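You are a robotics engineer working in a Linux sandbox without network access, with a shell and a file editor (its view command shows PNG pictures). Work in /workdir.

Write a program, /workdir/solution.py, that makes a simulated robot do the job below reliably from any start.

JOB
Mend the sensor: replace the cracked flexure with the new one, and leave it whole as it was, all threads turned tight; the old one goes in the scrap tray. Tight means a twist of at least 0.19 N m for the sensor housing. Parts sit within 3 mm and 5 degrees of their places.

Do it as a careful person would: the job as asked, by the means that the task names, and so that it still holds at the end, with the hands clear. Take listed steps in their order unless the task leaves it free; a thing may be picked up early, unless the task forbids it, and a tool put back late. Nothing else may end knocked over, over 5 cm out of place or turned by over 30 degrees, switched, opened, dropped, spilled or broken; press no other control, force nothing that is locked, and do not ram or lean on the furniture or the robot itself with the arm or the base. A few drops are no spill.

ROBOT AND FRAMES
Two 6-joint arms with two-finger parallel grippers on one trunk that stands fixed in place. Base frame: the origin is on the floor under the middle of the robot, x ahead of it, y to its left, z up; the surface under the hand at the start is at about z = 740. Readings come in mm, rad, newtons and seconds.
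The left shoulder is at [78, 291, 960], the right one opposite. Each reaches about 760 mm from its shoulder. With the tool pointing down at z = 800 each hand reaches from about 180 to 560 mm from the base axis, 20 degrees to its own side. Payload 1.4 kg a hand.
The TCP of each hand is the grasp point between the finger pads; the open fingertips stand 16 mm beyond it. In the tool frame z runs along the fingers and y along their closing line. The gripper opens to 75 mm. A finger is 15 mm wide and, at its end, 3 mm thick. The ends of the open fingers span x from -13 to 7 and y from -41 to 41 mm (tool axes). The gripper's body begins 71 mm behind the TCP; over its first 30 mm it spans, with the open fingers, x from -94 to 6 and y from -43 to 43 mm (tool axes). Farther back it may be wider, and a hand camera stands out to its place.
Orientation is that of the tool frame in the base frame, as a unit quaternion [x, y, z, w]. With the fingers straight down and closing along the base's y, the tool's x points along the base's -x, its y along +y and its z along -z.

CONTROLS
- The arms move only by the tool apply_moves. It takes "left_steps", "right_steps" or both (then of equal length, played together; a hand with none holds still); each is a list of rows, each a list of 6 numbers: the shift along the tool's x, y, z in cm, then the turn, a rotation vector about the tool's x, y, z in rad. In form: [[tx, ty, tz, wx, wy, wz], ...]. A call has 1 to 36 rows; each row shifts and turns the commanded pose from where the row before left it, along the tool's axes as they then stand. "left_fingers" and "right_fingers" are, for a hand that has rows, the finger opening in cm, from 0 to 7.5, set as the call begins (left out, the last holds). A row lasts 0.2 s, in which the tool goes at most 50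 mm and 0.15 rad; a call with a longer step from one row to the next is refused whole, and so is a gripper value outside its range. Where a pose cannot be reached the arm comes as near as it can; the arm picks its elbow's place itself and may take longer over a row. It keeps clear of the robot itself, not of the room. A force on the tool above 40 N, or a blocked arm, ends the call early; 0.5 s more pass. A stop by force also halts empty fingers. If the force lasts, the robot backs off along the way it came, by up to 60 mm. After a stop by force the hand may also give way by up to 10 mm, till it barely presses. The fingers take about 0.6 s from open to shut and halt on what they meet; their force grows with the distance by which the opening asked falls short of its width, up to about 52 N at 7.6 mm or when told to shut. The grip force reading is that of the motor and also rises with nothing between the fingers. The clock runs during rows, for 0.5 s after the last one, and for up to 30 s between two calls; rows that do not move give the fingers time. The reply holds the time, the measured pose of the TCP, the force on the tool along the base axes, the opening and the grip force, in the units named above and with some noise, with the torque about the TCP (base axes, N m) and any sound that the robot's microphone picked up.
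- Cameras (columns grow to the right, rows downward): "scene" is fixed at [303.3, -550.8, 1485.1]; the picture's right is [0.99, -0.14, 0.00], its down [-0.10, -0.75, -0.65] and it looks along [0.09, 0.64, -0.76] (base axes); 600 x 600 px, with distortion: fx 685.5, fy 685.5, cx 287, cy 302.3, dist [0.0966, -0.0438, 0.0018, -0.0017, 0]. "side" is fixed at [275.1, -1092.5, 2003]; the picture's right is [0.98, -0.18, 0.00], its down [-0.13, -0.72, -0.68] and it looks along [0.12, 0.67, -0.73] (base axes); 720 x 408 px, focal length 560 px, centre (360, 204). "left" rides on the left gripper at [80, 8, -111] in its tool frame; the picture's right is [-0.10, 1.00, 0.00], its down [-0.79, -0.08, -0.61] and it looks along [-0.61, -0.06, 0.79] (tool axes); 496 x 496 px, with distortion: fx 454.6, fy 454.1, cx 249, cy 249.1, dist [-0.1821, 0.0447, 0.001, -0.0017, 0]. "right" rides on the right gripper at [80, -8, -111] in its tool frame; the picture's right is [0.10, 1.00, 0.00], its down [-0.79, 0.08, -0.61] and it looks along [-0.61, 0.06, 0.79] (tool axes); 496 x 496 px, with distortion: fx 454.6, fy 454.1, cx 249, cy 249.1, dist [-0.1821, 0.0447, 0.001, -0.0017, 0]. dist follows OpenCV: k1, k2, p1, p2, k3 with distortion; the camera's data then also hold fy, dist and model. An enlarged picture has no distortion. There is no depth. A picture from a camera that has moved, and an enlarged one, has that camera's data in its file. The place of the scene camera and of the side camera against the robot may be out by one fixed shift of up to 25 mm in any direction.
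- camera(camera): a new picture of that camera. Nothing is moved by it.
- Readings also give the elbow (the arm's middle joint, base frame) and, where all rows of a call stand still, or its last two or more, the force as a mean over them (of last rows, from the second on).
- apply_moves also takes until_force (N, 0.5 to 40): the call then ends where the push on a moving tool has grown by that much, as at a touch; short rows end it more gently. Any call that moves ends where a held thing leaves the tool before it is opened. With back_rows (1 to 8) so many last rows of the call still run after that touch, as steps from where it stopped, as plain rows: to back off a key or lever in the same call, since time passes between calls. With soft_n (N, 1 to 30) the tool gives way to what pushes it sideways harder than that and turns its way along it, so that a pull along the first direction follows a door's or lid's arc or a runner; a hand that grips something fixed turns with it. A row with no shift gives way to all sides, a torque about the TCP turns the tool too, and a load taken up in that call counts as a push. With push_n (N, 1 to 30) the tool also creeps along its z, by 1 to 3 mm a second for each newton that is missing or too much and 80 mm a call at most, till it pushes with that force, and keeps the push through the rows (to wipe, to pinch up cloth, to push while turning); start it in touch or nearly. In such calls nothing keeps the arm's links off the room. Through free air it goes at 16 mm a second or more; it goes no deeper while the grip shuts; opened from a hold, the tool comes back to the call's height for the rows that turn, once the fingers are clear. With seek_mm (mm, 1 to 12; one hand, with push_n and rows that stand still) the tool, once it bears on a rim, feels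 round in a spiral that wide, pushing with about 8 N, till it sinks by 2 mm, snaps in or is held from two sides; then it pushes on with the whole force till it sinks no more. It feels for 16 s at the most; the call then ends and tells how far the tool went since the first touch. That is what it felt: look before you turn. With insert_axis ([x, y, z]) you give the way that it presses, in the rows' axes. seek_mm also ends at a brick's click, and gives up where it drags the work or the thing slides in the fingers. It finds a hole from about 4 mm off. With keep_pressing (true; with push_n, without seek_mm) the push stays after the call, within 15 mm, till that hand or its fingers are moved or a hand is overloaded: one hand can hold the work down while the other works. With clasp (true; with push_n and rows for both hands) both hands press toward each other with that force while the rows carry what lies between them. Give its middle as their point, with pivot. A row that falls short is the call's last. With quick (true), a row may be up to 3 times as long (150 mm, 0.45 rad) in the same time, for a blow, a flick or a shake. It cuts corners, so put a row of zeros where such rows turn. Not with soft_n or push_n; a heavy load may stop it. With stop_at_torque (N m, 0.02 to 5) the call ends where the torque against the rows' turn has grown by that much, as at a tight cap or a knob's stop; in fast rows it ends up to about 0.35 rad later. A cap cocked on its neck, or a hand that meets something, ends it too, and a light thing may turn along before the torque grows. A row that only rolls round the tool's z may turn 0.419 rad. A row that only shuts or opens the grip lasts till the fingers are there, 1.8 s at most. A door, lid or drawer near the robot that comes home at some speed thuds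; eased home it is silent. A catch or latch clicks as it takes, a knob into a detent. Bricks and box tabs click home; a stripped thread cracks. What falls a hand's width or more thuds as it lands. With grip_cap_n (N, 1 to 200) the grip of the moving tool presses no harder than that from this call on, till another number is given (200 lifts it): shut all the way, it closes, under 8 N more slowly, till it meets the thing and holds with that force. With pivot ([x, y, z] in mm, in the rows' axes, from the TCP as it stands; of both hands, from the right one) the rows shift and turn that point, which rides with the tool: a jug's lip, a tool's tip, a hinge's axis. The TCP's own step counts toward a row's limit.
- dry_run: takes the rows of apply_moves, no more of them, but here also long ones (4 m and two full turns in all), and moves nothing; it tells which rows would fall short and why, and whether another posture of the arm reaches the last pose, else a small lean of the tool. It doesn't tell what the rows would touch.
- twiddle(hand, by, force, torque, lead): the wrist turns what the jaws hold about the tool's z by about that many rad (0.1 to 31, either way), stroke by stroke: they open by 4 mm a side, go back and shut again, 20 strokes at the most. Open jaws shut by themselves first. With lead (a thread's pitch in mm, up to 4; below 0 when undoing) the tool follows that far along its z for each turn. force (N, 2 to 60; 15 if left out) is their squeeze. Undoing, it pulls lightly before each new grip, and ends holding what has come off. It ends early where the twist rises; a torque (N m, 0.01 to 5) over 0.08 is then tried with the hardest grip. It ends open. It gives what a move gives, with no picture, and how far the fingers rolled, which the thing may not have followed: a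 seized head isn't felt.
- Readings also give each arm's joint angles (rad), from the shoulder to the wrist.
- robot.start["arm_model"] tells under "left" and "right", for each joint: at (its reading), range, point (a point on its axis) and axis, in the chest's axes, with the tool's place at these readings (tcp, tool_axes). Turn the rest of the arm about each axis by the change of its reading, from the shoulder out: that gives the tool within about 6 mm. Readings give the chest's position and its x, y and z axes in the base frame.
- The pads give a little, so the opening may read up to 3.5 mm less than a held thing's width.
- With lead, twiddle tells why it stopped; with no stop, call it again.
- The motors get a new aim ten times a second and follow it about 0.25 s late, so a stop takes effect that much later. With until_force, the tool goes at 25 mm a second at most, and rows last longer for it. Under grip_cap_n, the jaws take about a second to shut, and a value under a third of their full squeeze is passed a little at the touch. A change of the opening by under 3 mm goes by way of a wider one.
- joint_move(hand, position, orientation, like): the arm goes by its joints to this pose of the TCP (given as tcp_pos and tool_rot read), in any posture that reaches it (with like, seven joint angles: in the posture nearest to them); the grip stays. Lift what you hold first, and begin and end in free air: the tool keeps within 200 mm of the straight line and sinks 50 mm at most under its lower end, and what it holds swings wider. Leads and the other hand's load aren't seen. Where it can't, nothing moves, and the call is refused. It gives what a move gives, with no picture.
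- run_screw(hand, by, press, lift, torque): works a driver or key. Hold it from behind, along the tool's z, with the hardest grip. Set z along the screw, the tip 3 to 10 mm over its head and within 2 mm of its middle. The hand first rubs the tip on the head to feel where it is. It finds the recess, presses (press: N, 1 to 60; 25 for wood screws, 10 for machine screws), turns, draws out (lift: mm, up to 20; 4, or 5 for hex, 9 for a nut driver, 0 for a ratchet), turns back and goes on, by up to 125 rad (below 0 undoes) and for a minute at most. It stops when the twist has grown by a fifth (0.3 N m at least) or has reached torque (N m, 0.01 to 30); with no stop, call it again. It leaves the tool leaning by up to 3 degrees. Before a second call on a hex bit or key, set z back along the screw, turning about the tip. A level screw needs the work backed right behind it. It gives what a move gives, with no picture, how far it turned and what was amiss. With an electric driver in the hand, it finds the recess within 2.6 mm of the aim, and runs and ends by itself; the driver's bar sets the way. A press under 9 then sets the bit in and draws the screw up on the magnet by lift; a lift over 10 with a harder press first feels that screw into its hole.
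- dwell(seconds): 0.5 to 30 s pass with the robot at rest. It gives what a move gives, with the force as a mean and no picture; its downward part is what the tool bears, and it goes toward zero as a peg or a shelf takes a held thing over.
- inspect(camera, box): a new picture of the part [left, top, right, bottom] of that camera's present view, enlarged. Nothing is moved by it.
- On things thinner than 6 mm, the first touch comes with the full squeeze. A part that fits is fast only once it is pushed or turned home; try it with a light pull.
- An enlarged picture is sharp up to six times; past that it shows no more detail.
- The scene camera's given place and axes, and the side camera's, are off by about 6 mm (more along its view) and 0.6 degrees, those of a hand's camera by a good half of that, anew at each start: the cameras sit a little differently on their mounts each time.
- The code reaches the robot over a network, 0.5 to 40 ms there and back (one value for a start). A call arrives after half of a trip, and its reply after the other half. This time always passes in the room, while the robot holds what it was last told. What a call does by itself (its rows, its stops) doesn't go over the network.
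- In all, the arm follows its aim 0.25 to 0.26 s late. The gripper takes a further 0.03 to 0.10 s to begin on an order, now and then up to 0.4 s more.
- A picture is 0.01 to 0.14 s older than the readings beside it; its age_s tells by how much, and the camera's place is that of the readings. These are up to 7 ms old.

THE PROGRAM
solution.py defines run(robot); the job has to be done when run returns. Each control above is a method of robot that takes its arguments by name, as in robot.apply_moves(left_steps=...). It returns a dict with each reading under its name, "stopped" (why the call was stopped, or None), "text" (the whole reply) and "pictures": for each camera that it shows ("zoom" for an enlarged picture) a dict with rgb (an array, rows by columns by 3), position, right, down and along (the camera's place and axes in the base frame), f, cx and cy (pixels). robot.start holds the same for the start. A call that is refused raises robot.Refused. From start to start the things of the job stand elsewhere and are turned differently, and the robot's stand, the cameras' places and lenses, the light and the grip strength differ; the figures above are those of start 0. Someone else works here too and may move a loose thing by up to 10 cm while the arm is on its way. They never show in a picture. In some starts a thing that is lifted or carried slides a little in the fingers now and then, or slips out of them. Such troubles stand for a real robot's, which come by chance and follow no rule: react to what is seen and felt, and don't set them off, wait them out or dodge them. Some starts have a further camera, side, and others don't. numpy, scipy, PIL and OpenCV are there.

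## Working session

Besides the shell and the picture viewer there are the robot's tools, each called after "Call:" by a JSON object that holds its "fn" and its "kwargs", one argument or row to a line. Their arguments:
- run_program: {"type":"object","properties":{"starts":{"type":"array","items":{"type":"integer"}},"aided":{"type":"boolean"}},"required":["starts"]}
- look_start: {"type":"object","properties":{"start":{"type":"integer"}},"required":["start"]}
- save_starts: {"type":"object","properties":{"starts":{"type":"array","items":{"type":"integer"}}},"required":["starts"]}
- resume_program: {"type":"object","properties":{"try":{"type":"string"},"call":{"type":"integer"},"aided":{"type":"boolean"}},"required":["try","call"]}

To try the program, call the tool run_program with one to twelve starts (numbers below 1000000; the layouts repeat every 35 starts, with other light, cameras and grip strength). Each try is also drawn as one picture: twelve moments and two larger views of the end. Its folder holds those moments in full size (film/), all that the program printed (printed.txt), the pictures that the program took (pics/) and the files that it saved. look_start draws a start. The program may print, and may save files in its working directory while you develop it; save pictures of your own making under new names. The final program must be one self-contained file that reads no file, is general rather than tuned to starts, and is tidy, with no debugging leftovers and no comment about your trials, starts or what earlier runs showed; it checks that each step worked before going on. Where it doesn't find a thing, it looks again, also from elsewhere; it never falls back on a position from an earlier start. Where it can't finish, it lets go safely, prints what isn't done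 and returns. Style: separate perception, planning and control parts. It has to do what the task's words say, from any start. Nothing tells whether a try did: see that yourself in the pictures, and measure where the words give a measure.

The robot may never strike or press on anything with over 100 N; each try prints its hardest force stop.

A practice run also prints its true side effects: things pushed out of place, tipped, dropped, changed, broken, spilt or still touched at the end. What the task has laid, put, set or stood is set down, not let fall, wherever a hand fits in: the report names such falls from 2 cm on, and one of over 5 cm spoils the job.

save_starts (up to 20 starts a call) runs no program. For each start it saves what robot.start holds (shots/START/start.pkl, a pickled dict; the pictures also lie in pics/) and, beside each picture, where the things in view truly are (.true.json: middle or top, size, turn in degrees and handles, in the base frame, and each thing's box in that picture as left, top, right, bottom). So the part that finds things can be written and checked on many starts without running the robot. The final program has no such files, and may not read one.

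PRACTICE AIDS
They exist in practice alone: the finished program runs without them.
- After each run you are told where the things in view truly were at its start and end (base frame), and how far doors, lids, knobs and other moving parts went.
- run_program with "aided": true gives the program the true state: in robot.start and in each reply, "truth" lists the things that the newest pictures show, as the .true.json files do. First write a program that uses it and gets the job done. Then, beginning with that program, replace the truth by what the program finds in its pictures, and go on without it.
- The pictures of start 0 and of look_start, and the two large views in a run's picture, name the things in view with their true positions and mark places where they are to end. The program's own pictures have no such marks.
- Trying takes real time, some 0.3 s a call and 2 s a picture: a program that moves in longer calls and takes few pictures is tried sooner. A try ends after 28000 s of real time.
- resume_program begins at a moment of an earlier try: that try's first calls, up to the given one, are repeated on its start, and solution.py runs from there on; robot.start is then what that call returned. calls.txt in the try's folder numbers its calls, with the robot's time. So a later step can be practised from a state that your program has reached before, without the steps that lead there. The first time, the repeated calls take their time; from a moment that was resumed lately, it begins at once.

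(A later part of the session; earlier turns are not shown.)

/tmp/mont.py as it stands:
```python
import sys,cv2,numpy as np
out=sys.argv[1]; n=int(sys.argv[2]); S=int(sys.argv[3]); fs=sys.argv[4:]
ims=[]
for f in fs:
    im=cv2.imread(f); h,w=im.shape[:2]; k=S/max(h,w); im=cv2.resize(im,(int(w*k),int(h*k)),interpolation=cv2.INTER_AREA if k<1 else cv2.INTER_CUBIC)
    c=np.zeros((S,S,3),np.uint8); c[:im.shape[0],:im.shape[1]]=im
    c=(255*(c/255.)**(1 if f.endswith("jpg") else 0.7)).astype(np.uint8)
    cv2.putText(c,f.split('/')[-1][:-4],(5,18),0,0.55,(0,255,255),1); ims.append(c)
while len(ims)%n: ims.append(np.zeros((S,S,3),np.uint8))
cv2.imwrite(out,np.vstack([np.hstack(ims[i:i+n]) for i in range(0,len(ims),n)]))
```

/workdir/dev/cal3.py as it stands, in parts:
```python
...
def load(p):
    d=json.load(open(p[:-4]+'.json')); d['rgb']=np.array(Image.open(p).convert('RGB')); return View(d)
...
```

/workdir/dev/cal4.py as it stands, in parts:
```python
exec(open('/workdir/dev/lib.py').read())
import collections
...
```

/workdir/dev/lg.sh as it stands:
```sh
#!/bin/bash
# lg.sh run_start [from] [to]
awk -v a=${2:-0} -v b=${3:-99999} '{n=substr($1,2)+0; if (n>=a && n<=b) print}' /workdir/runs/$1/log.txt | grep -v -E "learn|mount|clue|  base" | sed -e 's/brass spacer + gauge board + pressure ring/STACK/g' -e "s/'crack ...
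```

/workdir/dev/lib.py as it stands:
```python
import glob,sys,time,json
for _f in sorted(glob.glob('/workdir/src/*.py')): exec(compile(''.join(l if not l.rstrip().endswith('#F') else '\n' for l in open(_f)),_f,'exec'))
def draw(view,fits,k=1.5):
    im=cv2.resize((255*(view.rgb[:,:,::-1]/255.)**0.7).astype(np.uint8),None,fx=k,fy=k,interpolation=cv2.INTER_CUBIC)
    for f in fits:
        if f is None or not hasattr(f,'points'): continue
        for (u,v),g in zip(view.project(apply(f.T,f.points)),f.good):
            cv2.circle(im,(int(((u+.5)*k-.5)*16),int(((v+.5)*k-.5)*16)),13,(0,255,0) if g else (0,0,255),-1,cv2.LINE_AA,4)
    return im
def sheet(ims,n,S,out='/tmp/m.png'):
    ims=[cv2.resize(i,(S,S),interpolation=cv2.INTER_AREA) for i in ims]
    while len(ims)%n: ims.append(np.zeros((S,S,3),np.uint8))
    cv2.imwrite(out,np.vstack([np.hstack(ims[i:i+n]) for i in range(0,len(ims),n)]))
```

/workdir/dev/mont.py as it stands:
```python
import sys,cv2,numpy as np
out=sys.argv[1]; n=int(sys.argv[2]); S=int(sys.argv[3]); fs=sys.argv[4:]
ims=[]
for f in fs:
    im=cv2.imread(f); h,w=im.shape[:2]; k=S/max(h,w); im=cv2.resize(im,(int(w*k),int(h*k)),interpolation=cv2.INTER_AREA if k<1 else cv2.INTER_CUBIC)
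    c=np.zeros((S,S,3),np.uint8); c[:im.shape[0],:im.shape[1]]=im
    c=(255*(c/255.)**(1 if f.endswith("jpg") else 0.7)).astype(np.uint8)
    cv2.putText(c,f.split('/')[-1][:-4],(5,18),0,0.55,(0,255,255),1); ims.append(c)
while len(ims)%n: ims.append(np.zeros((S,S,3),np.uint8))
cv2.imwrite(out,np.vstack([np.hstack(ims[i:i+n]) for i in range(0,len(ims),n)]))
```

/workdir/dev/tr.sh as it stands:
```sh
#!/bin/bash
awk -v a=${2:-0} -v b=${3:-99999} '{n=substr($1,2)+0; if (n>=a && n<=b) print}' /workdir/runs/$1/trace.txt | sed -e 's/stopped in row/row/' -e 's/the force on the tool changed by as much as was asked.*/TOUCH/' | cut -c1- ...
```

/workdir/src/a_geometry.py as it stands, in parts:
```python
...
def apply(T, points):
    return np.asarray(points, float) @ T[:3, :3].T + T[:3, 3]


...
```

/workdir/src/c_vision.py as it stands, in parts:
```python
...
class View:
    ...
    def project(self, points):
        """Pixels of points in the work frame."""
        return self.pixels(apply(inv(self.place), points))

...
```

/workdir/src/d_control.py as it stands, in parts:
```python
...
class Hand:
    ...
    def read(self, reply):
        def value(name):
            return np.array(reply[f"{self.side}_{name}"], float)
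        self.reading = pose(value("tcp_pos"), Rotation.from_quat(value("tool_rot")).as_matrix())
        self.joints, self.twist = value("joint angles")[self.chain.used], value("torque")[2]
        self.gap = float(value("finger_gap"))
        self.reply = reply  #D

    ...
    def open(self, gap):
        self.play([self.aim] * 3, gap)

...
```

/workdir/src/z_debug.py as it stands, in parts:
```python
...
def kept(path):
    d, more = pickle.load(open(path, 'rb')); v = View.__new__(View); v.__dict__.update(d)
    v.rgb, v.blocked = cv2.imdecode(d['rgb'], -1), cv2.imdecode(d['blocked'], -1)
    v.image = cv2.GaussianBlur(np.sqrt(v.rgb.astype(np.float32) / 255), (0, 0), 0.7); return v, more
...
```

```bash
cd /workdir && W=200 dev/lg.sh 021_start10 | grep -E "over site|lowered|seated|TROUB|tighten|observe (new|STACK)" | sed -n '5,60p' | cut -c1-190
```

```text
[121 224s 417] lowered 0.69 [0.4  2.5  0.69 0.89 0.15 0.26]
[124 227s 421]   observe STACK 0.73 204 [ 0.63  0.56  0.21 -0.37  0.06  0.19] TRUTH [268.0, -16.0, 745.0] yaw -19.0 tilt 0 mine [274.7 -16.9 745.9] yaw 70 lean 0.6
[152 271s 479] lowered 2.23 [-0.02 -1.44  2.23 -0.08 -0.15 -0.08]
[158 278s 490]   observe new flexure 0.95 242 [ 0.8  -0.76 -0.05 -1.56  0.6   0.36] TRUTH [468.0, -64.0, 746.0] yaw -106.0 tilt 0 mine [476.2 -67.7 746. ] yaw -17 lean 1.1
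[160 281s 494]   observe new flexure 0.97 246 [-0.99  0.69  1.77  0.31 -0.18  0.08] TRUTH [468.0, -64.0, 746.0] yaw -106.0 tilt 0 mine [475.2 -67.1 747.8] yaw -17 lean 0.8
[162 283s 497]   observe new flexure 0.97 247 [-0.11  0.75  0.65  0.27  0.04  0.16] TRUTH [468.0, -64.0, 746.0] yaw -106.0 tilt 0 mine [475.1 -66.4 748.4] yaw -16 lean 0.6
[177 299s 526] over site TRUTH [376.0, 40.0, 825.0] yaw -90.0 tilt 0 mine [384.1  39.3 825.7] yaw -0 lean 0.0 [ 0.36 -0.45 -0.29 -0.01  0.05  0.07]
[178 303s 533] lowered 0.46 [-0.4   0.26  0.46 -0.16  0.09  0.17]
[181 306s 538]   observe new flexure 0.91 231 [ 0.64  0.12  0.   -0.29  0.11 -0.17] TRUTH [375.0, 40.0, 778.0] yaw -90.0 tilt 0 mine [383.9  40.2 778.5] yaw -0 lean 0.5
[181 306s 538] seated new flexure [ 0.22  0.33  0.47 -0.45  0.2  -0.  ]
[184 308s 542]   observe STACK 0.74 208 [-0.29  1.73  1.17  0.08  0.45 -1.75] TRUTH [268.0, -16.0, 745.0] yaw -19.0 tilt 0 mine [274.4 -15.2 747.1] yaw 69 lean 0.9
[186 311s 546]   observe STACK 0.75 193 [-0.65 -0.05  0.88 -0.14  0.11 -0.54] TRUTH [268.0, -16.0, 745.0] yaw -19.0 tilt 0 mine [273.8 -15.2 748. ] yaw 68 lean 0.9
[188 313s 550]   observe STACK 0.82 179 [-0.61 -1.35  0.47 -0.71  0.22 -0.23] TRUTH [268.0, -16.0, 745.0] yaw -19.0 tilt 0 mine [273.2 -16.5 748.5] yaw 68 lean 1.0
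[199 326s 601] over site TRUTH [374.0, 41.0, 834.0] yaw -81.0 tilt 1 mine [383.5  40.2 825.4] yaw -0 lean 0.1 [-0.14  0.43  0.4  -0.13  0.03 -0.07]
[201 329s 614] lowered 22.52 [-0.78  0.32 22.52 -0.21 -0.11 -0.02]
[209 338s 649] over site TRUTH [376.0, 39.0, 833.0] yaw -81.0 tilt 2 mine [384.9  39.4 824.5] yaw -0 lean 0.0 [ 1.2  -0.45 -0.48  0.03 -0.03  0.17]
[211 341s 662] lowered 22.72 [ 1.29  0.15 22.72  0.05 -0.39  0.18]
[216 346s 688] over site TRUTH [377.0, 40.0, 834.0] yaw -80.0 tilt 1 mine [385.9  39.5 825.3] yaw -1 lean 0.1 [ 0.6  -0.28  0.31  0.04 -0.1  -0.5 ]
[218 350s 704] lowered 20.13 [ 2.25  0.4  20.13  0.34 -0.46 -0.29]
[225 357s 739] over site TRUTH [377.0, 42.0, 836.0] yaw -81.0 tilt 11 mine [382.6  39.4 823.5] yaw -0 lean 0.2 [ 0.42 -0.3  -1.51 -0.11 -0.15  0.13]
[227 361s 761] lowered 14.06 [ 1.75 -1.74 14.06  0.15 -0.28 -0.35]
[233 368s 800] over site TRUTH [378.0, 46.0, 834.0] yaw -80.0 tilt 11 mine [383.1  41.4 822.7] yaw -0 lean 0.2 [-0.47  0.04 -2.35 -0.1   0.2  -0.13]
[236 373s 823] lowered 8.16 [-0.64  2.68  8.16  0.82 -0.51  0.22]
[242 380s 852] over site TRUTH [376.0, 41.0, 831.0] yaw -80.0 tilt 10 mine [383.2  38.2 823.8] yaw -0 lean 0.1 [-0.57 -0.01 -1.19  0.04 -0.06  0.17]
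[244 383s 866] lowered 19.50 [ 1.52  0.   19.5  -0.01 -0.32 -0.08]
[245 385s 876] !!! TROUBLE the STACK does not go down into its place
[257 400s 943] over site TRUTH [374.0, 38.0, 837.0] yaw 98.0 tilt 9 mine [384.4  39.7 824.2] yaw 180 lean 0.1 [ 0.64 -0.03 -0.76 -0.08 -0.1  -0.04]
[259 404s 958] lowered 15.26 [-0.93  0.73 15.26 -0.02  0.05 -0.04]
[265 411s 990] over site TRUTH [374.0, 39.0, 832.0] yaw 99.0 tilt 8 mine [384.   40.2 822.3] yaw 180 lean 0.2 [ 0.23  0.35 -2.74  0.07 -0.17  0.01]
[267 415s 1006] lowered 17.15 [-3.26 -0.92 17.15 -0.42  0.99 -0.36]
[275 423s 1049] over site TRUTH [378.0, 40.0, 830.0] yaw 93.0 tilt 8 mine [386.1  39.7 823. ] yaw 180 lean 0.2 [ 0.74 -0.01 -2.02 -0.11 -0.11 -0.06]
[277 427s 1062] lowered 24.21 [ 0.28 -1.38 24.21 -0.86  0.    0.12]
[282 432s 1083] over site TRUTH [374.0, 41.0, 820.0] yaw 93.0 tilt 2 mine [382.1  40.  822.1] yaw 180 lean 0.5 [ 0.02  0.09 -2.85  0.4   0.32 -0.1 ]
[283 433s 1088] lowered 31.70 [ 0.49 -1.08 31.7  -0.29 -0.15 -0.01]
[290 440s 1111] over site TRUTH [377.0, 42.0, 822.0] yaw 92.0 tilt 2 mine [384.2  41.3 823.8] yaw 180 lean 0.1 [ 0.53 -0.1  -1.19  0.07  0.05  0.05]
[291 441s 1115] lowered 33.18 [-1.34 -0.72 33.18 -0.62  0.68  0.12]
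[297 446s 1133] over site TRUTH [376.0, 39.0, 822.0] yaw 92.0 tilt 2 mine [383.6  37.8 824.2] yaw 180 lean 0.1 [-0.08 -0.37 -0.78 -0.04  0.12 -0.1 ]
[299 449s 1143] lowered 30.48 [-1.71  0.04 30.48  0.08  0.41 -0.34]
[300 451s 1152] !!! TROUBLE the STACK does not go down into its place
[310 463s 1210] over site TRUTH [374.0, 40.0, 820.0] yaw -91.0 tilt 2 mine [384.3  39.7 823.3] yaw -0 lean 0.2 [ 0.57 -0.04 -1.72 -0.16 -0.03 -0.03]
[312 466s 1222] lowered 22.07 [ 1.16  0.19 22.07  0.65 -0.76  0.03]
[319 473s 1248] over site TRUTH [374.0, 41.0, 820.0] yaw -90.0 tilt 3 mine [383.7  40.5 823.4] yaw -0 lean 0.2 [ 0.08  0.68 -1.64  0.14  0.21  0.15]
[321 476s 1261] lowered 21.61 [ 1.46 -0.07 21.61  0.68 -0.36  0.08]
[327 481s 1283] over site TRUTH [375.0, 41.0, 819.0] yaw -90.0 tilt 4 mine [385.1  40.1 822.7] yaw -1 lean 0.1 [-0.17  0.38 -2.3  -0.13  0.07 -0.18]
[329 485s 1295] lowered 20.17 [-0.31  0.05 20.17 -0.2  -0.07 -0.3 ]
[337 492s 1325] over site TRUTH [371.0, 39.0, 822.0] yaw -90.0 tilt 4 mine [382.1  39.  825.2] yaw -0 lean 0.3 [ 0.03 -0.77  0.17 -0.17  0.19 -0.06]
[338 494s 1330] lowered 34.38 [ 0.24 -0.87 34.38  0.27 -0.03 -0.15]
[346 500s 1356] over site TRUTH [374.0, 41.0, 819.0] yaw -90.0 tilt 3 mine [383.8  40.2 822.5] yaw -1 lean 0.5 [ 0.01 -1.1  -2.46 -0.37 -0.3  -0.36]
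[348 504s 1369] lowered 19.31 [ 0.97 -1.81 19.31 -0.32 -0.53 -0.37]
[356 511s 1393] over site TRUTH [375.0, 39.0, 821.0] yaw -90.0 tilt 2 mine [384.1  37.8 823.9] yaw -0 lean 0.1 [ 0.42 -0.42 -1.12 -0.05 -0.05 -0.08]
[358 516s 1411] lowered 3.18 [ 1.42  1.28  3.18  0.6  -0.71 -0.39]
[361 519s 1416]   observe STACK 0.83 224 [-0.93 -0.78 -3.83 -0.85  0.14  1.06] TRUTH [376.0, 40.0, 789.0] yaw -90.0 tilt 0 mine [384.4  38.9 788.4] yaw 0 lean 0.6
[361 519s 1416] seated STACK [ 0.7  -0.94 -0.61 -0.24 -0.57  0.68]
[380 542s 1452] over site TRUTH [376.0, 42.0, 847.0] yaw -4.0 tilt 0 mine [384.   40.3 847.2] yaw -40 lean 0.2 [ 0.2   0.43 -1.98  0.14 -0.2   0.2 ]
[382 548s 1470] lowered -0.28 [-0.9  -1.41 -0.28 -0.23  0.13  0.18]
[441 679s 1682] tighten [(0.4), (0.57), (0.41)] TRUTH [375.0, 40.0, 793.0] yaw -4.0 tilt 0
```

```bash
cd /workdir && dev/lg.sh 021_start10 186 212 | cut -c1-170; dev/tr.sh 021_start10 186 203 | cut -c1-200; ls runs/021_start10/dbg | grep -E "^0(188|19|20)"| tr '\n' ' '
```

```text
[186 311s 546]   observe STACK 0.75 193 [-0.65 -0.05  0.88 -0.14  0.11 -0.54] TRUTH [268.0, -16.0, 745.0] yaw -19.0 tilt 0 mine [273.8 -15.2 748. ] yaw 68 lean 0.9
[188 313s 550]   observe STACK 0.82 179 [-0.61 -1.35  0.47 -0.71  0.22 -0.23] TRUTH [268.0, -16.0, 745.0] yaw -19.0 tilt 0 mine [273.2 -16.5 748.5] yaw 68 lean 1.0
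[189 314s 551] at grasp [ 0.39 -0.46  0.62  0.11 -0.13  0.1 ]
[192 318s 565]   hold STACK 0.78 156 [ 0.73  0.01 -0.5  -0.21  0.38 -0.02]
[192 318s 565] === STEP ['new flexure'] [('stylus', ([ 387.9, -129.6,  746.9])), ('housing', ([258.8,  68.5, 742. ])), ('cracked flexure', ([403.1, 194.8, 742.7]))] ['STA
[192 318s 565] site STACK 0.56 ('base', ([383.7,  39.8, 784. ]), 0)
[195 322s 584]   hold STACK 0.66 150 [ 1.16  0.02 10.33  0.96 -1.41  5.96]
[197 324s 593]   hold STACK 0.66 151 [-0.03 -0.05  0.09  0.26 -0.11  0.18]
[199 326s 601] over site TRUTH [374.0, 41.0, 834.0] yaw -81.0 tilt 1 mine [383.5  40.2 825.4] yaw -0 lean 0.1 [-0.14  0.43  0.4  -0.13  0.03 -0.07]
[201 329s 614] lowered 22.52 [-0.78  0.32 22.52 -0.21 -0.11 -0.02]
[204 332s 632]   hold STACK 0.57 131 [-0.25  0.01  0.1  -0.06 -0.35  0.29]
[209 338s 649] over site TRUTH [376.0, 39.0, 833.0] yaw -81.0 tilt 2 mine [384.9  39.4 824.5] yaw -0 lean 0.0 [ 1.2  -0.45 -0.48  0.03 -0.03  0.17]
[211 341s 662] lowered 22.72 [ 1.29  0.15 22.72  0.05 -0.39  0.18]
[187 313s] l n=7 l_force=12 p=[272.8 -12.  765.2] lag=[-2.7  2.2  1.8 -0.1  0.3  0.4] yaw=-72 F=[0.8, -1.3, 0.8] T=[0.03, 0.04, 0.03] gap=66.1  
[189 314s] l n=2  p=[272.9 -13.9 764.5] lag=[-2.3  1.7  2.4  0.   0.2  0.5] yaw=-72 F=[-0.6, 2.7, 1.5] T=[0.03, -0.02, 0.05] gap=66.1  
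[190 317s] l n=5 p_cap_n=25 fingers=0 p=[273.5 -14.6 764.1] lag=[-1.7  1.   2.   0.   0.2  0.4] yaw=-72 F=[-0.2, 0.0, -0.3] T=[-0.01, 0.05, -0.01] gap=49.8  
[191 318s] l n=5 l_force=15 p=[273.2 -15.1 778.2] lag=[-2.   0.5 -0.9 -0.1  0.2  0.3] yaw=-72 F=[2.2, -2.9, -3.9] T=[-0.04, -0.01, 0.02] gap=49.8  
[194 322s] l n=14  p=[386.6  43.7 866.1] lag=[-0.8  0.9  0.1 -0.2  0.4  0.3] yaw=-140 F=[-4.0, 2.7, -2.5] T=[0.01, -0.02, 0.03] gap=49.8  
[196 324s] l n=3  p=[383.1  40.9 858.2] lag=[-2.4  1.2 -0.5 -0.1  0.7 -0. ] yaw=-135 F=[3.3, -1.7, -0.8] T=[-0.02, 0.04, -0.02] gap=49.8  
[198 326s] l n=3  p=[384.5  41.1 851.1] lag=[-2.5  1.6  0.4 -0.2  0.7 -0.1] yaw=-134 F=[-2.3, 3.0, -1.5] T=[0.02, -0.02, -0.05] gap=49.8  
[200 328s] l n=16 l_force=8 p=[384.1  41.3 837.4] lag=[-3.3  2.2 29.7 -0.5  0.7 -0.1] yaw=-134 F=[1.7, -2.0, 2.4] T=[0.06, 0.07, -0.02] gap=49.8 row 8 (left hand): TOUCH
[201 329s] l n=11 l_force=8 p=[383.8  41.  837.3] lag=[-3.6  1.9 29.6 -0.5  0.7 -0.1] yaw=-134 F=[-1.1, 0.8, 0.3] T=[0.04, 0.06, 0.01] gap=49.8 row 3 (left hand): TOUCH
[202 331s] l n=7  p=[385.   40.8 864.5] lag=[-2.   1.4 -2.3 -0.2  0.7 -0.1] yaw=-134 F=[0.4, 0.5, -3.9] T=[-0.04, -0.04, -0.04] gap=49.8  
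[203 332s] l n=3  p=[385.9  40.8 859.8] lag=[-1.2  1.7  1.1 -0.4  0.6 -0. ] yaw=-134 F=[0.0, 0.8, 0.5] T=[0.01, 0.01, -0.02] gap=49.8  
0188_086_nobase.jpg 0188_087_observe.jpg 0192_088_held.jpg 0192_089_nobase.jpg 0195_090_held.jpg 0195_091_base.jpg 0197_092_held.jpg 0197_093_base.jpg 0204_094_held.jpg 0204_095_base.jpg 
```

```bash
cd /workdir && python dev/mont.py /tmp/m.png 2 620 runs/021_start10/dbg/0192_088_held.jpg runs/021_start10/dbg/0195_090_held.jpg runs/021_start2/dbg/0172*observe* runs/021_start2/dbg/0175*observe*
```

```text
(no output)
```

View /tmp/m.png

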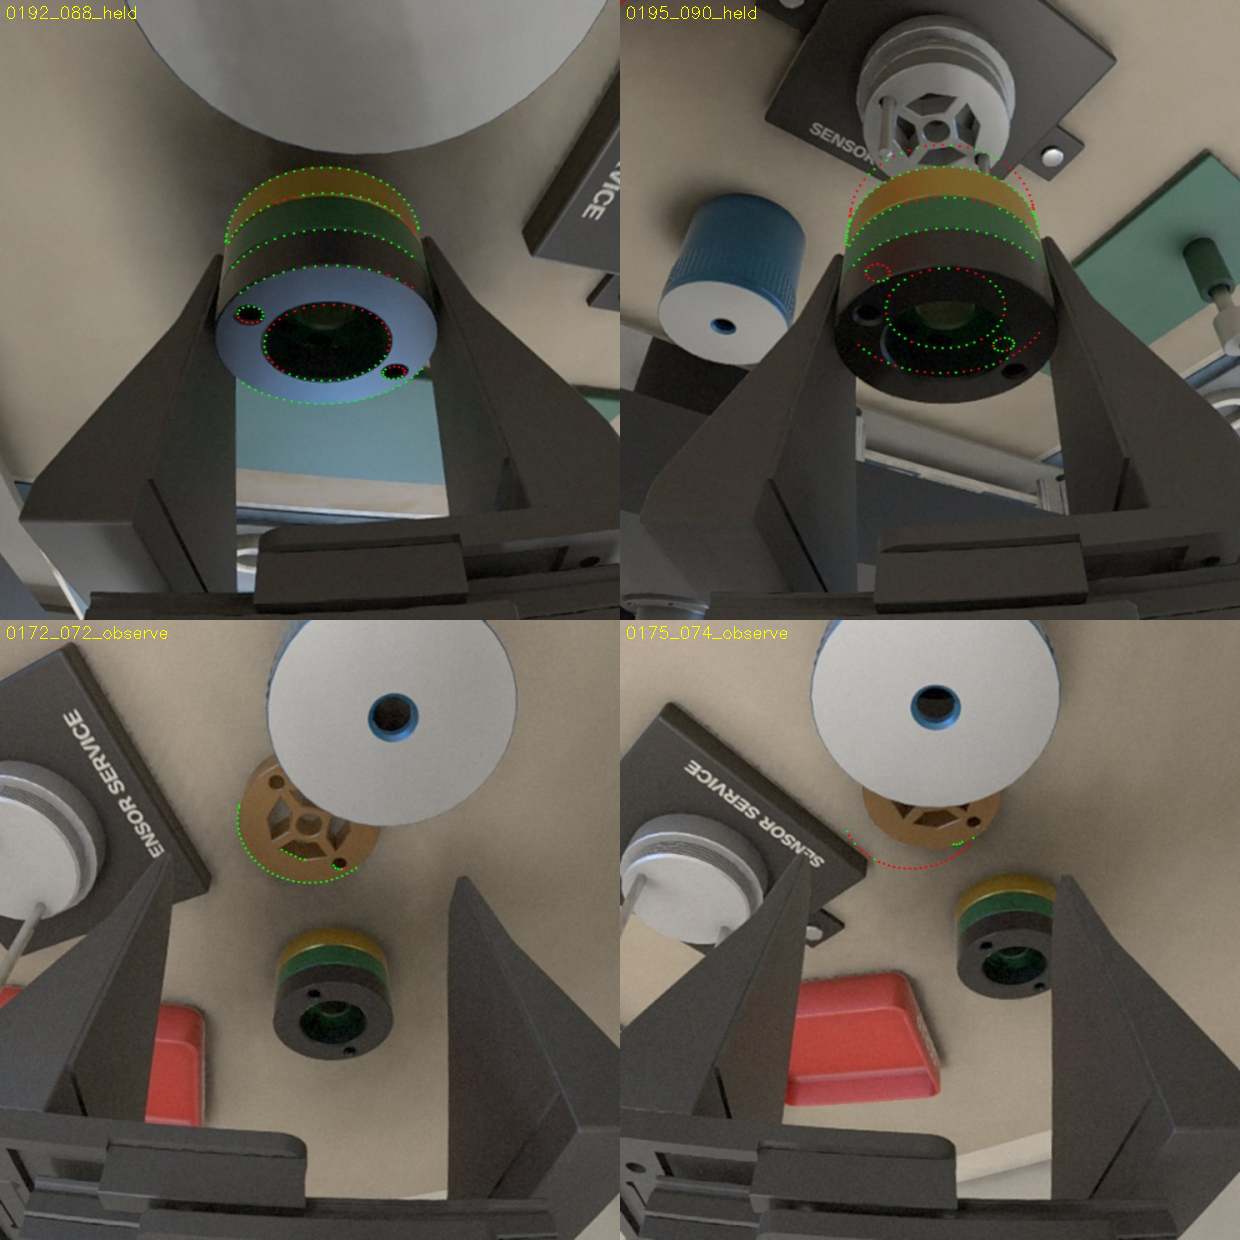

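```bash
cd /workdir && nproc; dev/tr.sh 021_start11 144 149 | cut -c1-180; for s in 0 1 2 3 4 5 6 7 9 10 11; do echo -n "s$s: "; grep -h "  hold " runs/021_start$s/log.txt | sed -e 's/brass spacer + gauge board + pressure ring/STACK/' -e 's/ flexure//' | python -c "
import sys,re
for l in sys.stdin:
    m=re.match(r'\[(\d+) .*hold (\w+) ([\d.]+) (\d+) \[(.*)\]',l); v=[float(x) for x in m.group(5).split()]
    if max(map(abs,v[:3]))>2.2 or max(map(abs,v[3:]))>3 or float(m.group(3))<0.6: print(m.group(1),m.group(2),m.group(3),[round(x) for x in v],end=' | ')
print()" | cut -c1-420; done; for s in 3 4 7 10; do dev/lg.sh 021_start$s | grep -E "tighten|seated|lowered" | cut -c1-110 | tail -9; done
```

```text
2
[144 250s] l n=16  p=[553.3 256.5 813.9] lag=[ 2.3 -0.7 -0.9 -0.   0.2 -0.3] yaw=-42 F=[1.2, 0.4, -0.5] T=[0.02, 0.03, -0.04] gap=49.2  
[146 252s] l n=4  p=[543.5 252.  793.6] lag=[ 0.5 -0.6 -4.8 -0.1  0.7  0. ] yaw=-41 F=[9.2, -1.3, -3.4] T=[-0.01, 0.05, -0.05] gap=49.2  
[147 254s] l n=17 l_force=8 p=[542.8 251.6 775.1] lag=[ 0.  -0.8 21.7 -0.1  0.4 -0.1] yaw=-42 F=[4.6, -0.6, -1.8] T=[0.04, 0.01, 0.0] gap=49.2 row 9 (left hand): TOUCH
[148 255s] l n=9 l_force=8 p=[543.7 251.3 775.1] lag=[ 0.8 -1.1 21.6 -0.3  0.3 -0.2] yaw=-42 F=[-0.8, 0.0, 0.0] T=[0.02, 0.01, 0.05] gap=49.2 row 2 (left hand): TOUCH
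[149 257s] l n=8  p=[543.9 251.3 802.1] lag=[ 1.  -1.3 -4.4  0.   0.4 -0.2] yaw=-42 F=[1.3, 0.1, -3.3] T=[-0.03, -0.02, -0.04] gap=49.2  
s0: 99 housing 0.91 [4, 0, 0, 1, 0, 2] | 
s1: 106 housing 0.93 [2, 0, 4, 0, 0, 0] | 109 housing 0.94 [-1, 0, 3, 0, -2, 0] | 
s2: 
s3: 
s4: 107 housing 0.87 [2, 0, -2, 1, 0, 5] | 404 stylus 0.87 [-2, 0, -3, 0, 0, 0] | 
s5: 
s6: 
s7: 95 housing 0.96 [1, 0, -2, -1, 1, 0] | 116 STACK 0.74 [3, 0, 8, 0, -1, -1] | 119 STACK 0.75 [-2, 0, -9, 0, 0, 2] | 
s9: 
s10: 116 STACK 0.73 [0, 1, 6, 0, 5, 1] | 119 STACK 0.74 [2, 0, -8, 0, -6, -1] | 195 STACK 0.66 [1, 0, 10, 1, -1, 6] | 204 STACK 0.57 [0, 0, 0, 0, 0, 0] | 221 STACK 0.68 [-6, 0, 4, 0, -3, -3] | 230 STACK 0.61 [0, 0, 0, 0, -4, 1] | 239 STACK 0.76 [1, 0, -4, 0, 1, 0] | 248 STACK 0.71 [-1, 0, 0, 0, -6, -3] | 251 STACK 0.61 [-1, 0, 3, -1, 0, 0] | 253 STACK 0.57 [0, 0, 0, 0, 0, 0] | 262 STACK 0.68 [0, 0, -2, 0, -6, 1] | 270 STA
s11: 
[147 266s 478] lowered 0.12 [-1.17 -2.88  0.12 -0.29  0.06 -0.84]
[173 298s 532] lowered 0.26 [-0.18  0.08  0.26 -0.07  0.17  0.21]
[176 301s 538] seated new flexure [-0.51 -0.86 -0.15 -0.9   0.89 -0.23]
[196 330s 614] lowered 0.96 [-0.6  -0.34  0.96 -0.1   0.   -0.21]
[199 333s 620] seated STACK [-0.12 -0.22  1.15  0.09 -0.17 -1.68]
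[220 360s 672] lowered 0.37 [ 0.2   1.55  0.37  0.25  0.13 -0.34]
[275 486s 870] tighten [(0.41), (0.45), (0.66)] TRUTH [375.0, 40.0, 793.0] yaw -76.0 tilt 0
[298 516s 920] lowered 2.23 [-0.31 -0.04  2.23  0.17  0.08  0.4 ]
[301 520s 927] seated stylus [  0.8    0.95   2.73  -1.14  -0.46 -19.74]
[288 418s 724] lowered 0.41 [-0.4   0.05  0.41 -0.27  0.01 -0.01]
[291 421s 729] seated new flexure [ 0.1  -0.36 -0.15 -0.88 -0.01  0.07]
[314 448s 822] lowered 1.65 [ 0.62  0.75  1.65  0.12  0.12 -0.  ]
[317 451s 828] seated STACK [ 0.19  0.17  1.05  0.27  1.09 -0.44]
[337 477s 873] lowered -0.20 [-0.21  0.27 -0.2  -0.04 -0.08  0.13]
[391 600s 1058] tighten [(0.39), (0.75), (0.78)] TRUTH [425.0, 140.0, 793.0] yaw 91.0 tilt 0
[409 626s 1093] lowered 0.51 [ 0.86 -2.69  0.51 -0.04 -0.03 -0.02]
[435 656s 1136] lowered 2.04 [-0.52  0.48  2.04  0.11  0.23 -0.05]
[438 659s 1141] seated stylus [  0.34   1.05   1.39   0.4    0.09 -50.01]
[142 260s 486] lowered 4.37 [-0.86 -0.13  4.37  0.06 -0.17 -0.03]
[164 290s 540] lowered 0.03 [-0.14 -0.42  0.03  0.04  0.12  0.17]
[167 293s 545] seated new flexure [-0.11  0.25 -0.08 -0.75  0.92  0.66]
[189 324s 622] lowered 1.09 [-0.72 -0.62  1.09  0.04  0.34 -0.16]
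[192 327s 628] seated STACK [-0.39 -0.18  0.73  0.95 -0.46 -0.03]
[210 351s 676] lowered -0.34 [ 0.22  0.81 -0.34 -0.04  0.1  -0.21]
[260 470s 862] tighten [(0.41), (0.77), (0.67)] TRUTH [375.0, 90.0, 793.0] yaw -43.0 tilt 0
[281 498s 905] lowered 1.26 [-1.24 -0.15  1.26 -0.19 -0.08 -0.04]
[284 501s 909] seated stylus [-0.46 -0.15  2.23 -0.34 -1.07 19.9 ]
[329 485s 1295] lowered 20.17 [-0.31  0.05 20.17 -0.2  -0.07 -0.3 ]
[338 494s 1330] lowered 34.38 [ 0.24 -0.87 34.38  0.27 -0.03 -0.15]
[348 504s 1369] lowered 19.31 [ 0.97 -1.81 19.31 -0.32 -0.53 -0.37]
[358 516s 1411] lowered 3.18 [ 1.42  1.28  3.18  0.6  -0.71 -0.39]
[361 519s 1416] seated STACK [ 0.7  -0.94 -0.61 -0.24 -0.57  0.68]
[382 548s 1470] lowered -0.28 [-0.9  -1.41 -0.28 -0.23  0.13  0.18]
[441 679s 1682] tighten [(0.4), (0.57), (0.41)] TRUTH [375.0, 40.0, 793.0] yaw -4.0 tilt 0
[463 709s 1734] lowered 2.04 [-0.65  0.43  2.04  0.24 -0.07  0.57]
[466 712s 1739] seated stylus [ 0.44  1.84  3.12 -0.47 -0.37  0.61]
```

```bash
cd /workdir && cat > /tmp/p.py <<'E'
exec(open('/workdir/dev/lib.py').read())
ims=[]
for f in sorted(glob.glob('runs/021_start*/views/*_sight.pkl')):
    d,m=pickle.load(open(f,'rb'))
    if m['load'] and len(m['load'])==3:
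        n=int(f.split('/')[-1][:4])
        if 'start10' in f and n>197: continue
        if ims and ims[-1][0][:16]==f[:16] and n-ims[-1][1]<3: continue
        v,m=kept(f); c=v.project(apply(m['tool']@m['held'],[0,0,16]))
        x,y=int(c[0]),int(c[1]); im=(255*(v.rgb[:,:,::-1]/255.)**0.6).astype(np.uint8)[max(0,y-115):y+115,x-115:x+115]
        im=im.copy(); cv2.putText(im,f[14:16]+':%d'%n,(2,12),0,0.4,(0,255,255)); ims.append((f,n,im))
print(len(ims)); sheet([i[2] for i in ims[::2]][:15],5,300)
E
python /tmp/p.py
```

```text
45
```

View /tmp/m.png

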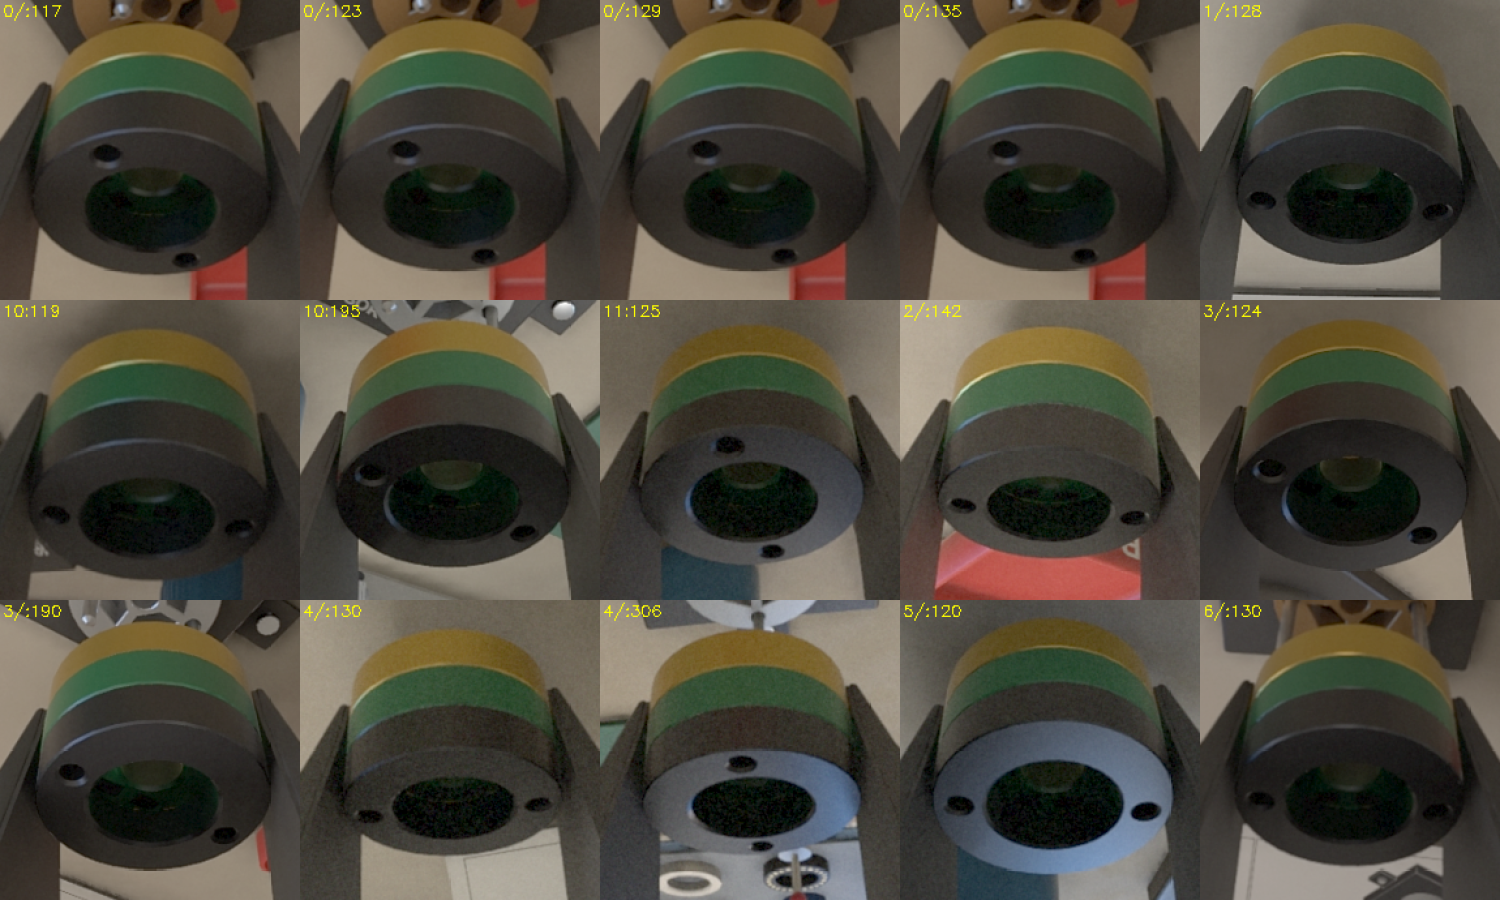

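```bash
cd /workdir && for r in 019 021; do grep -E "new flexure" runs/${r}_start2/log.txt | grep -v STEP | head -8 | cut -c1-200; grep -E "STEP" runs/${r}_start2/log.txt | sed -e 's/.*\(\[[0-9]* [0-9]*s\).*new flexure.,\(.\{28\}\).*/\1 \2/' | head -8 | tr '\n' ';'; echo; done;  dev/tr.sh 021_start2 0 40 | cut -c1-70
```

```text
[0 0s 5]   clue new flexure 0.81 [340.94 -57.08 728.03]
[0 0s 6]   clue new flexure 0.80 [335.35 -55.09 739.83]
[5 10s 17]   clue new flexure 0.79 [334.96 -54.87 738.05]
[8 15s 25]   clue new flexure 0.33 [785.73  52.6  744.51]
[11 22s 34]   clue new flexure 0.78 [335.73 -55.99 738.63]
[14 25s 39]   clue new flexure 0.81 [335.49 -54.09 740.2 ]
[14 25s 39]   observe new flexure 0.83 210 [-5.07  1.77 10.82 -1.22  4.24 90.49] TRUTH [340.0, -44.0, 746.0] yaw -123.0 tilt 0 mine [335.8 -55.1 744.8] yaw 55 lean 1.7
[47 69s 106] SNAP [('new flexure', [340.0, -44.0, 746.0], 0), ('stylus', [476.0, -24.0, 856.0], 22), ('sensor housing', [475.0, -10.0, 793.0], 0)]
[0 0s 7] === STEP ['cracked flexure', 'brass spacer', 'gauge board', 'pressure ring', 'housing', 'stylus'] [('new flexure', None)] [None, None];[20 33s  ([335.9, -55.3, 738.8]))] [;[43 65s  ([335.9, -55.3, 738.8]))] [;[47 69s  ([335.9, -55.3, 738.8])), (;[128 179s  ([335.9, -55.3, 738.8])), (;[130 181s  ([335.9, -55.3, 738.8])), (;
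[0 0s 19]   clue new flexure 0.81 [340.94 -57.08 728.03]
[0 0s 22]   clue new flexure 0.80 [335.35 -55.09 739.83]
[5 12s 37]   clue new flexure 0.76 [335.96 -56.76 736.86]
[8 16s 47]   clue new flexure 0.38 [707.6   33.49 741.46]
[11 23s 57]   clue new flexure 0.77 [335.69 -56.25 738.32]
[14 27s 67]   clue new flexure 0.83 [ 266.53 -115.86  740.28]
[14 27s 71]   observe new flexure 0.13 34 [ 15.15 -45.26  20.78   9.91   0.9  -68.54] TRUTH [275.0, -106.0, 746.0] yaw -124.0 tilt 0 mine [ 355.8 -102.9  754.8] yaw -104 lean 6.5
[17 32s 79]   clue new flexure 0.81 [ 266.31 -115.93  741.58]
[0 0s 22] === STEP ['cracked flexure', 'brass spacer', 'gauge board', 'pressure ring', 'housing', 'stylus'] [('new flexure', None)] [None, None];[23 41s  ([ 266.3, -115.9,  741.6]));[47 75s  ([ 266.3, -115.9,  741.6]));[59 89s  ([ 266.3, -115.9,  741.6]));[118 208s  ([ 266.3, -115.9,  741.6]));[126 218s  ([ 266.3, -115.9,  741.6]));[139 237s  ([ 266.3, -115.9,  741.6]));[148 249s  ([ 266.3, -115.9,  741.6]));
[2 9s] r n=13  p=[ 330.6 -300.3 1130.7] lag=[ 0.6 -0.4  0.7  0.1  0.2 
[4 12s] l n=12 fingers=7.5 p=[430.3  40.5 880.2] lag=[-0.5  0.8 -0.4  
[7 16s] l n=14 fingers=7.5 p=[414.2 -36.8 891.8] lag=[-0.6  0.2  0.8 -
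[10 23s] l n=20 fingers=7.5 p=[476.6  33.3 891. ] lag=[ 1.6 -0.7  0.1 
[13 27s] l n=11 fingers=7.5 p=[332.9 -35.3 806.7] lag=[ 0.6 -0.   0.9 
[16 32s] l n=8 fingers=7.5 p=[262.8 -93.3 816. ] lag=[ 0.3 -0.6 -2.  -
[19 37s] l n=16 fingers=7.5 p=[506.1 143.6 868.8] lag=[-0.6  0.2  3.1 
[22 41s] l n=15 fingers=7.5 p=[ 401.5 -114.   856.6] lag=[ 0.5  1.6  1
[25 47s] l n=21  p=[ 332.3  298.9 1129.8] lag=[ 2.4 -1.1 -0.2 -0.   0.
[27 51s] r n=17 fingers=7.5 p=[398.6 -50.9 879.9] lag=[-0.3 -1.2  0.9 
[30 54s] r n=12 fingers=7.5 p=[453.  -82.6 891.1] lag=[ 0.2 -0.6  1.6 
[33 59s] r n=17 fingers=7.5 p=[415.7  -8.5 890.8] lag=[0.7 0.7 1.4 0.4
[36 61s] r n=7 fingers=3.4 p=[444.2 -24.1 907.8] lag=[-0.1  0.2 -0.7  
[38 64s] r n=6 l_force=12 p=[456.6 -23.7 871. ] lag=[-2.2  1.3  1.9  0
[40 66s] r n=7 l_force=12 p=[469.4 -26.1 845.7] lag=[-1.1  0.3  2.9 -0
```

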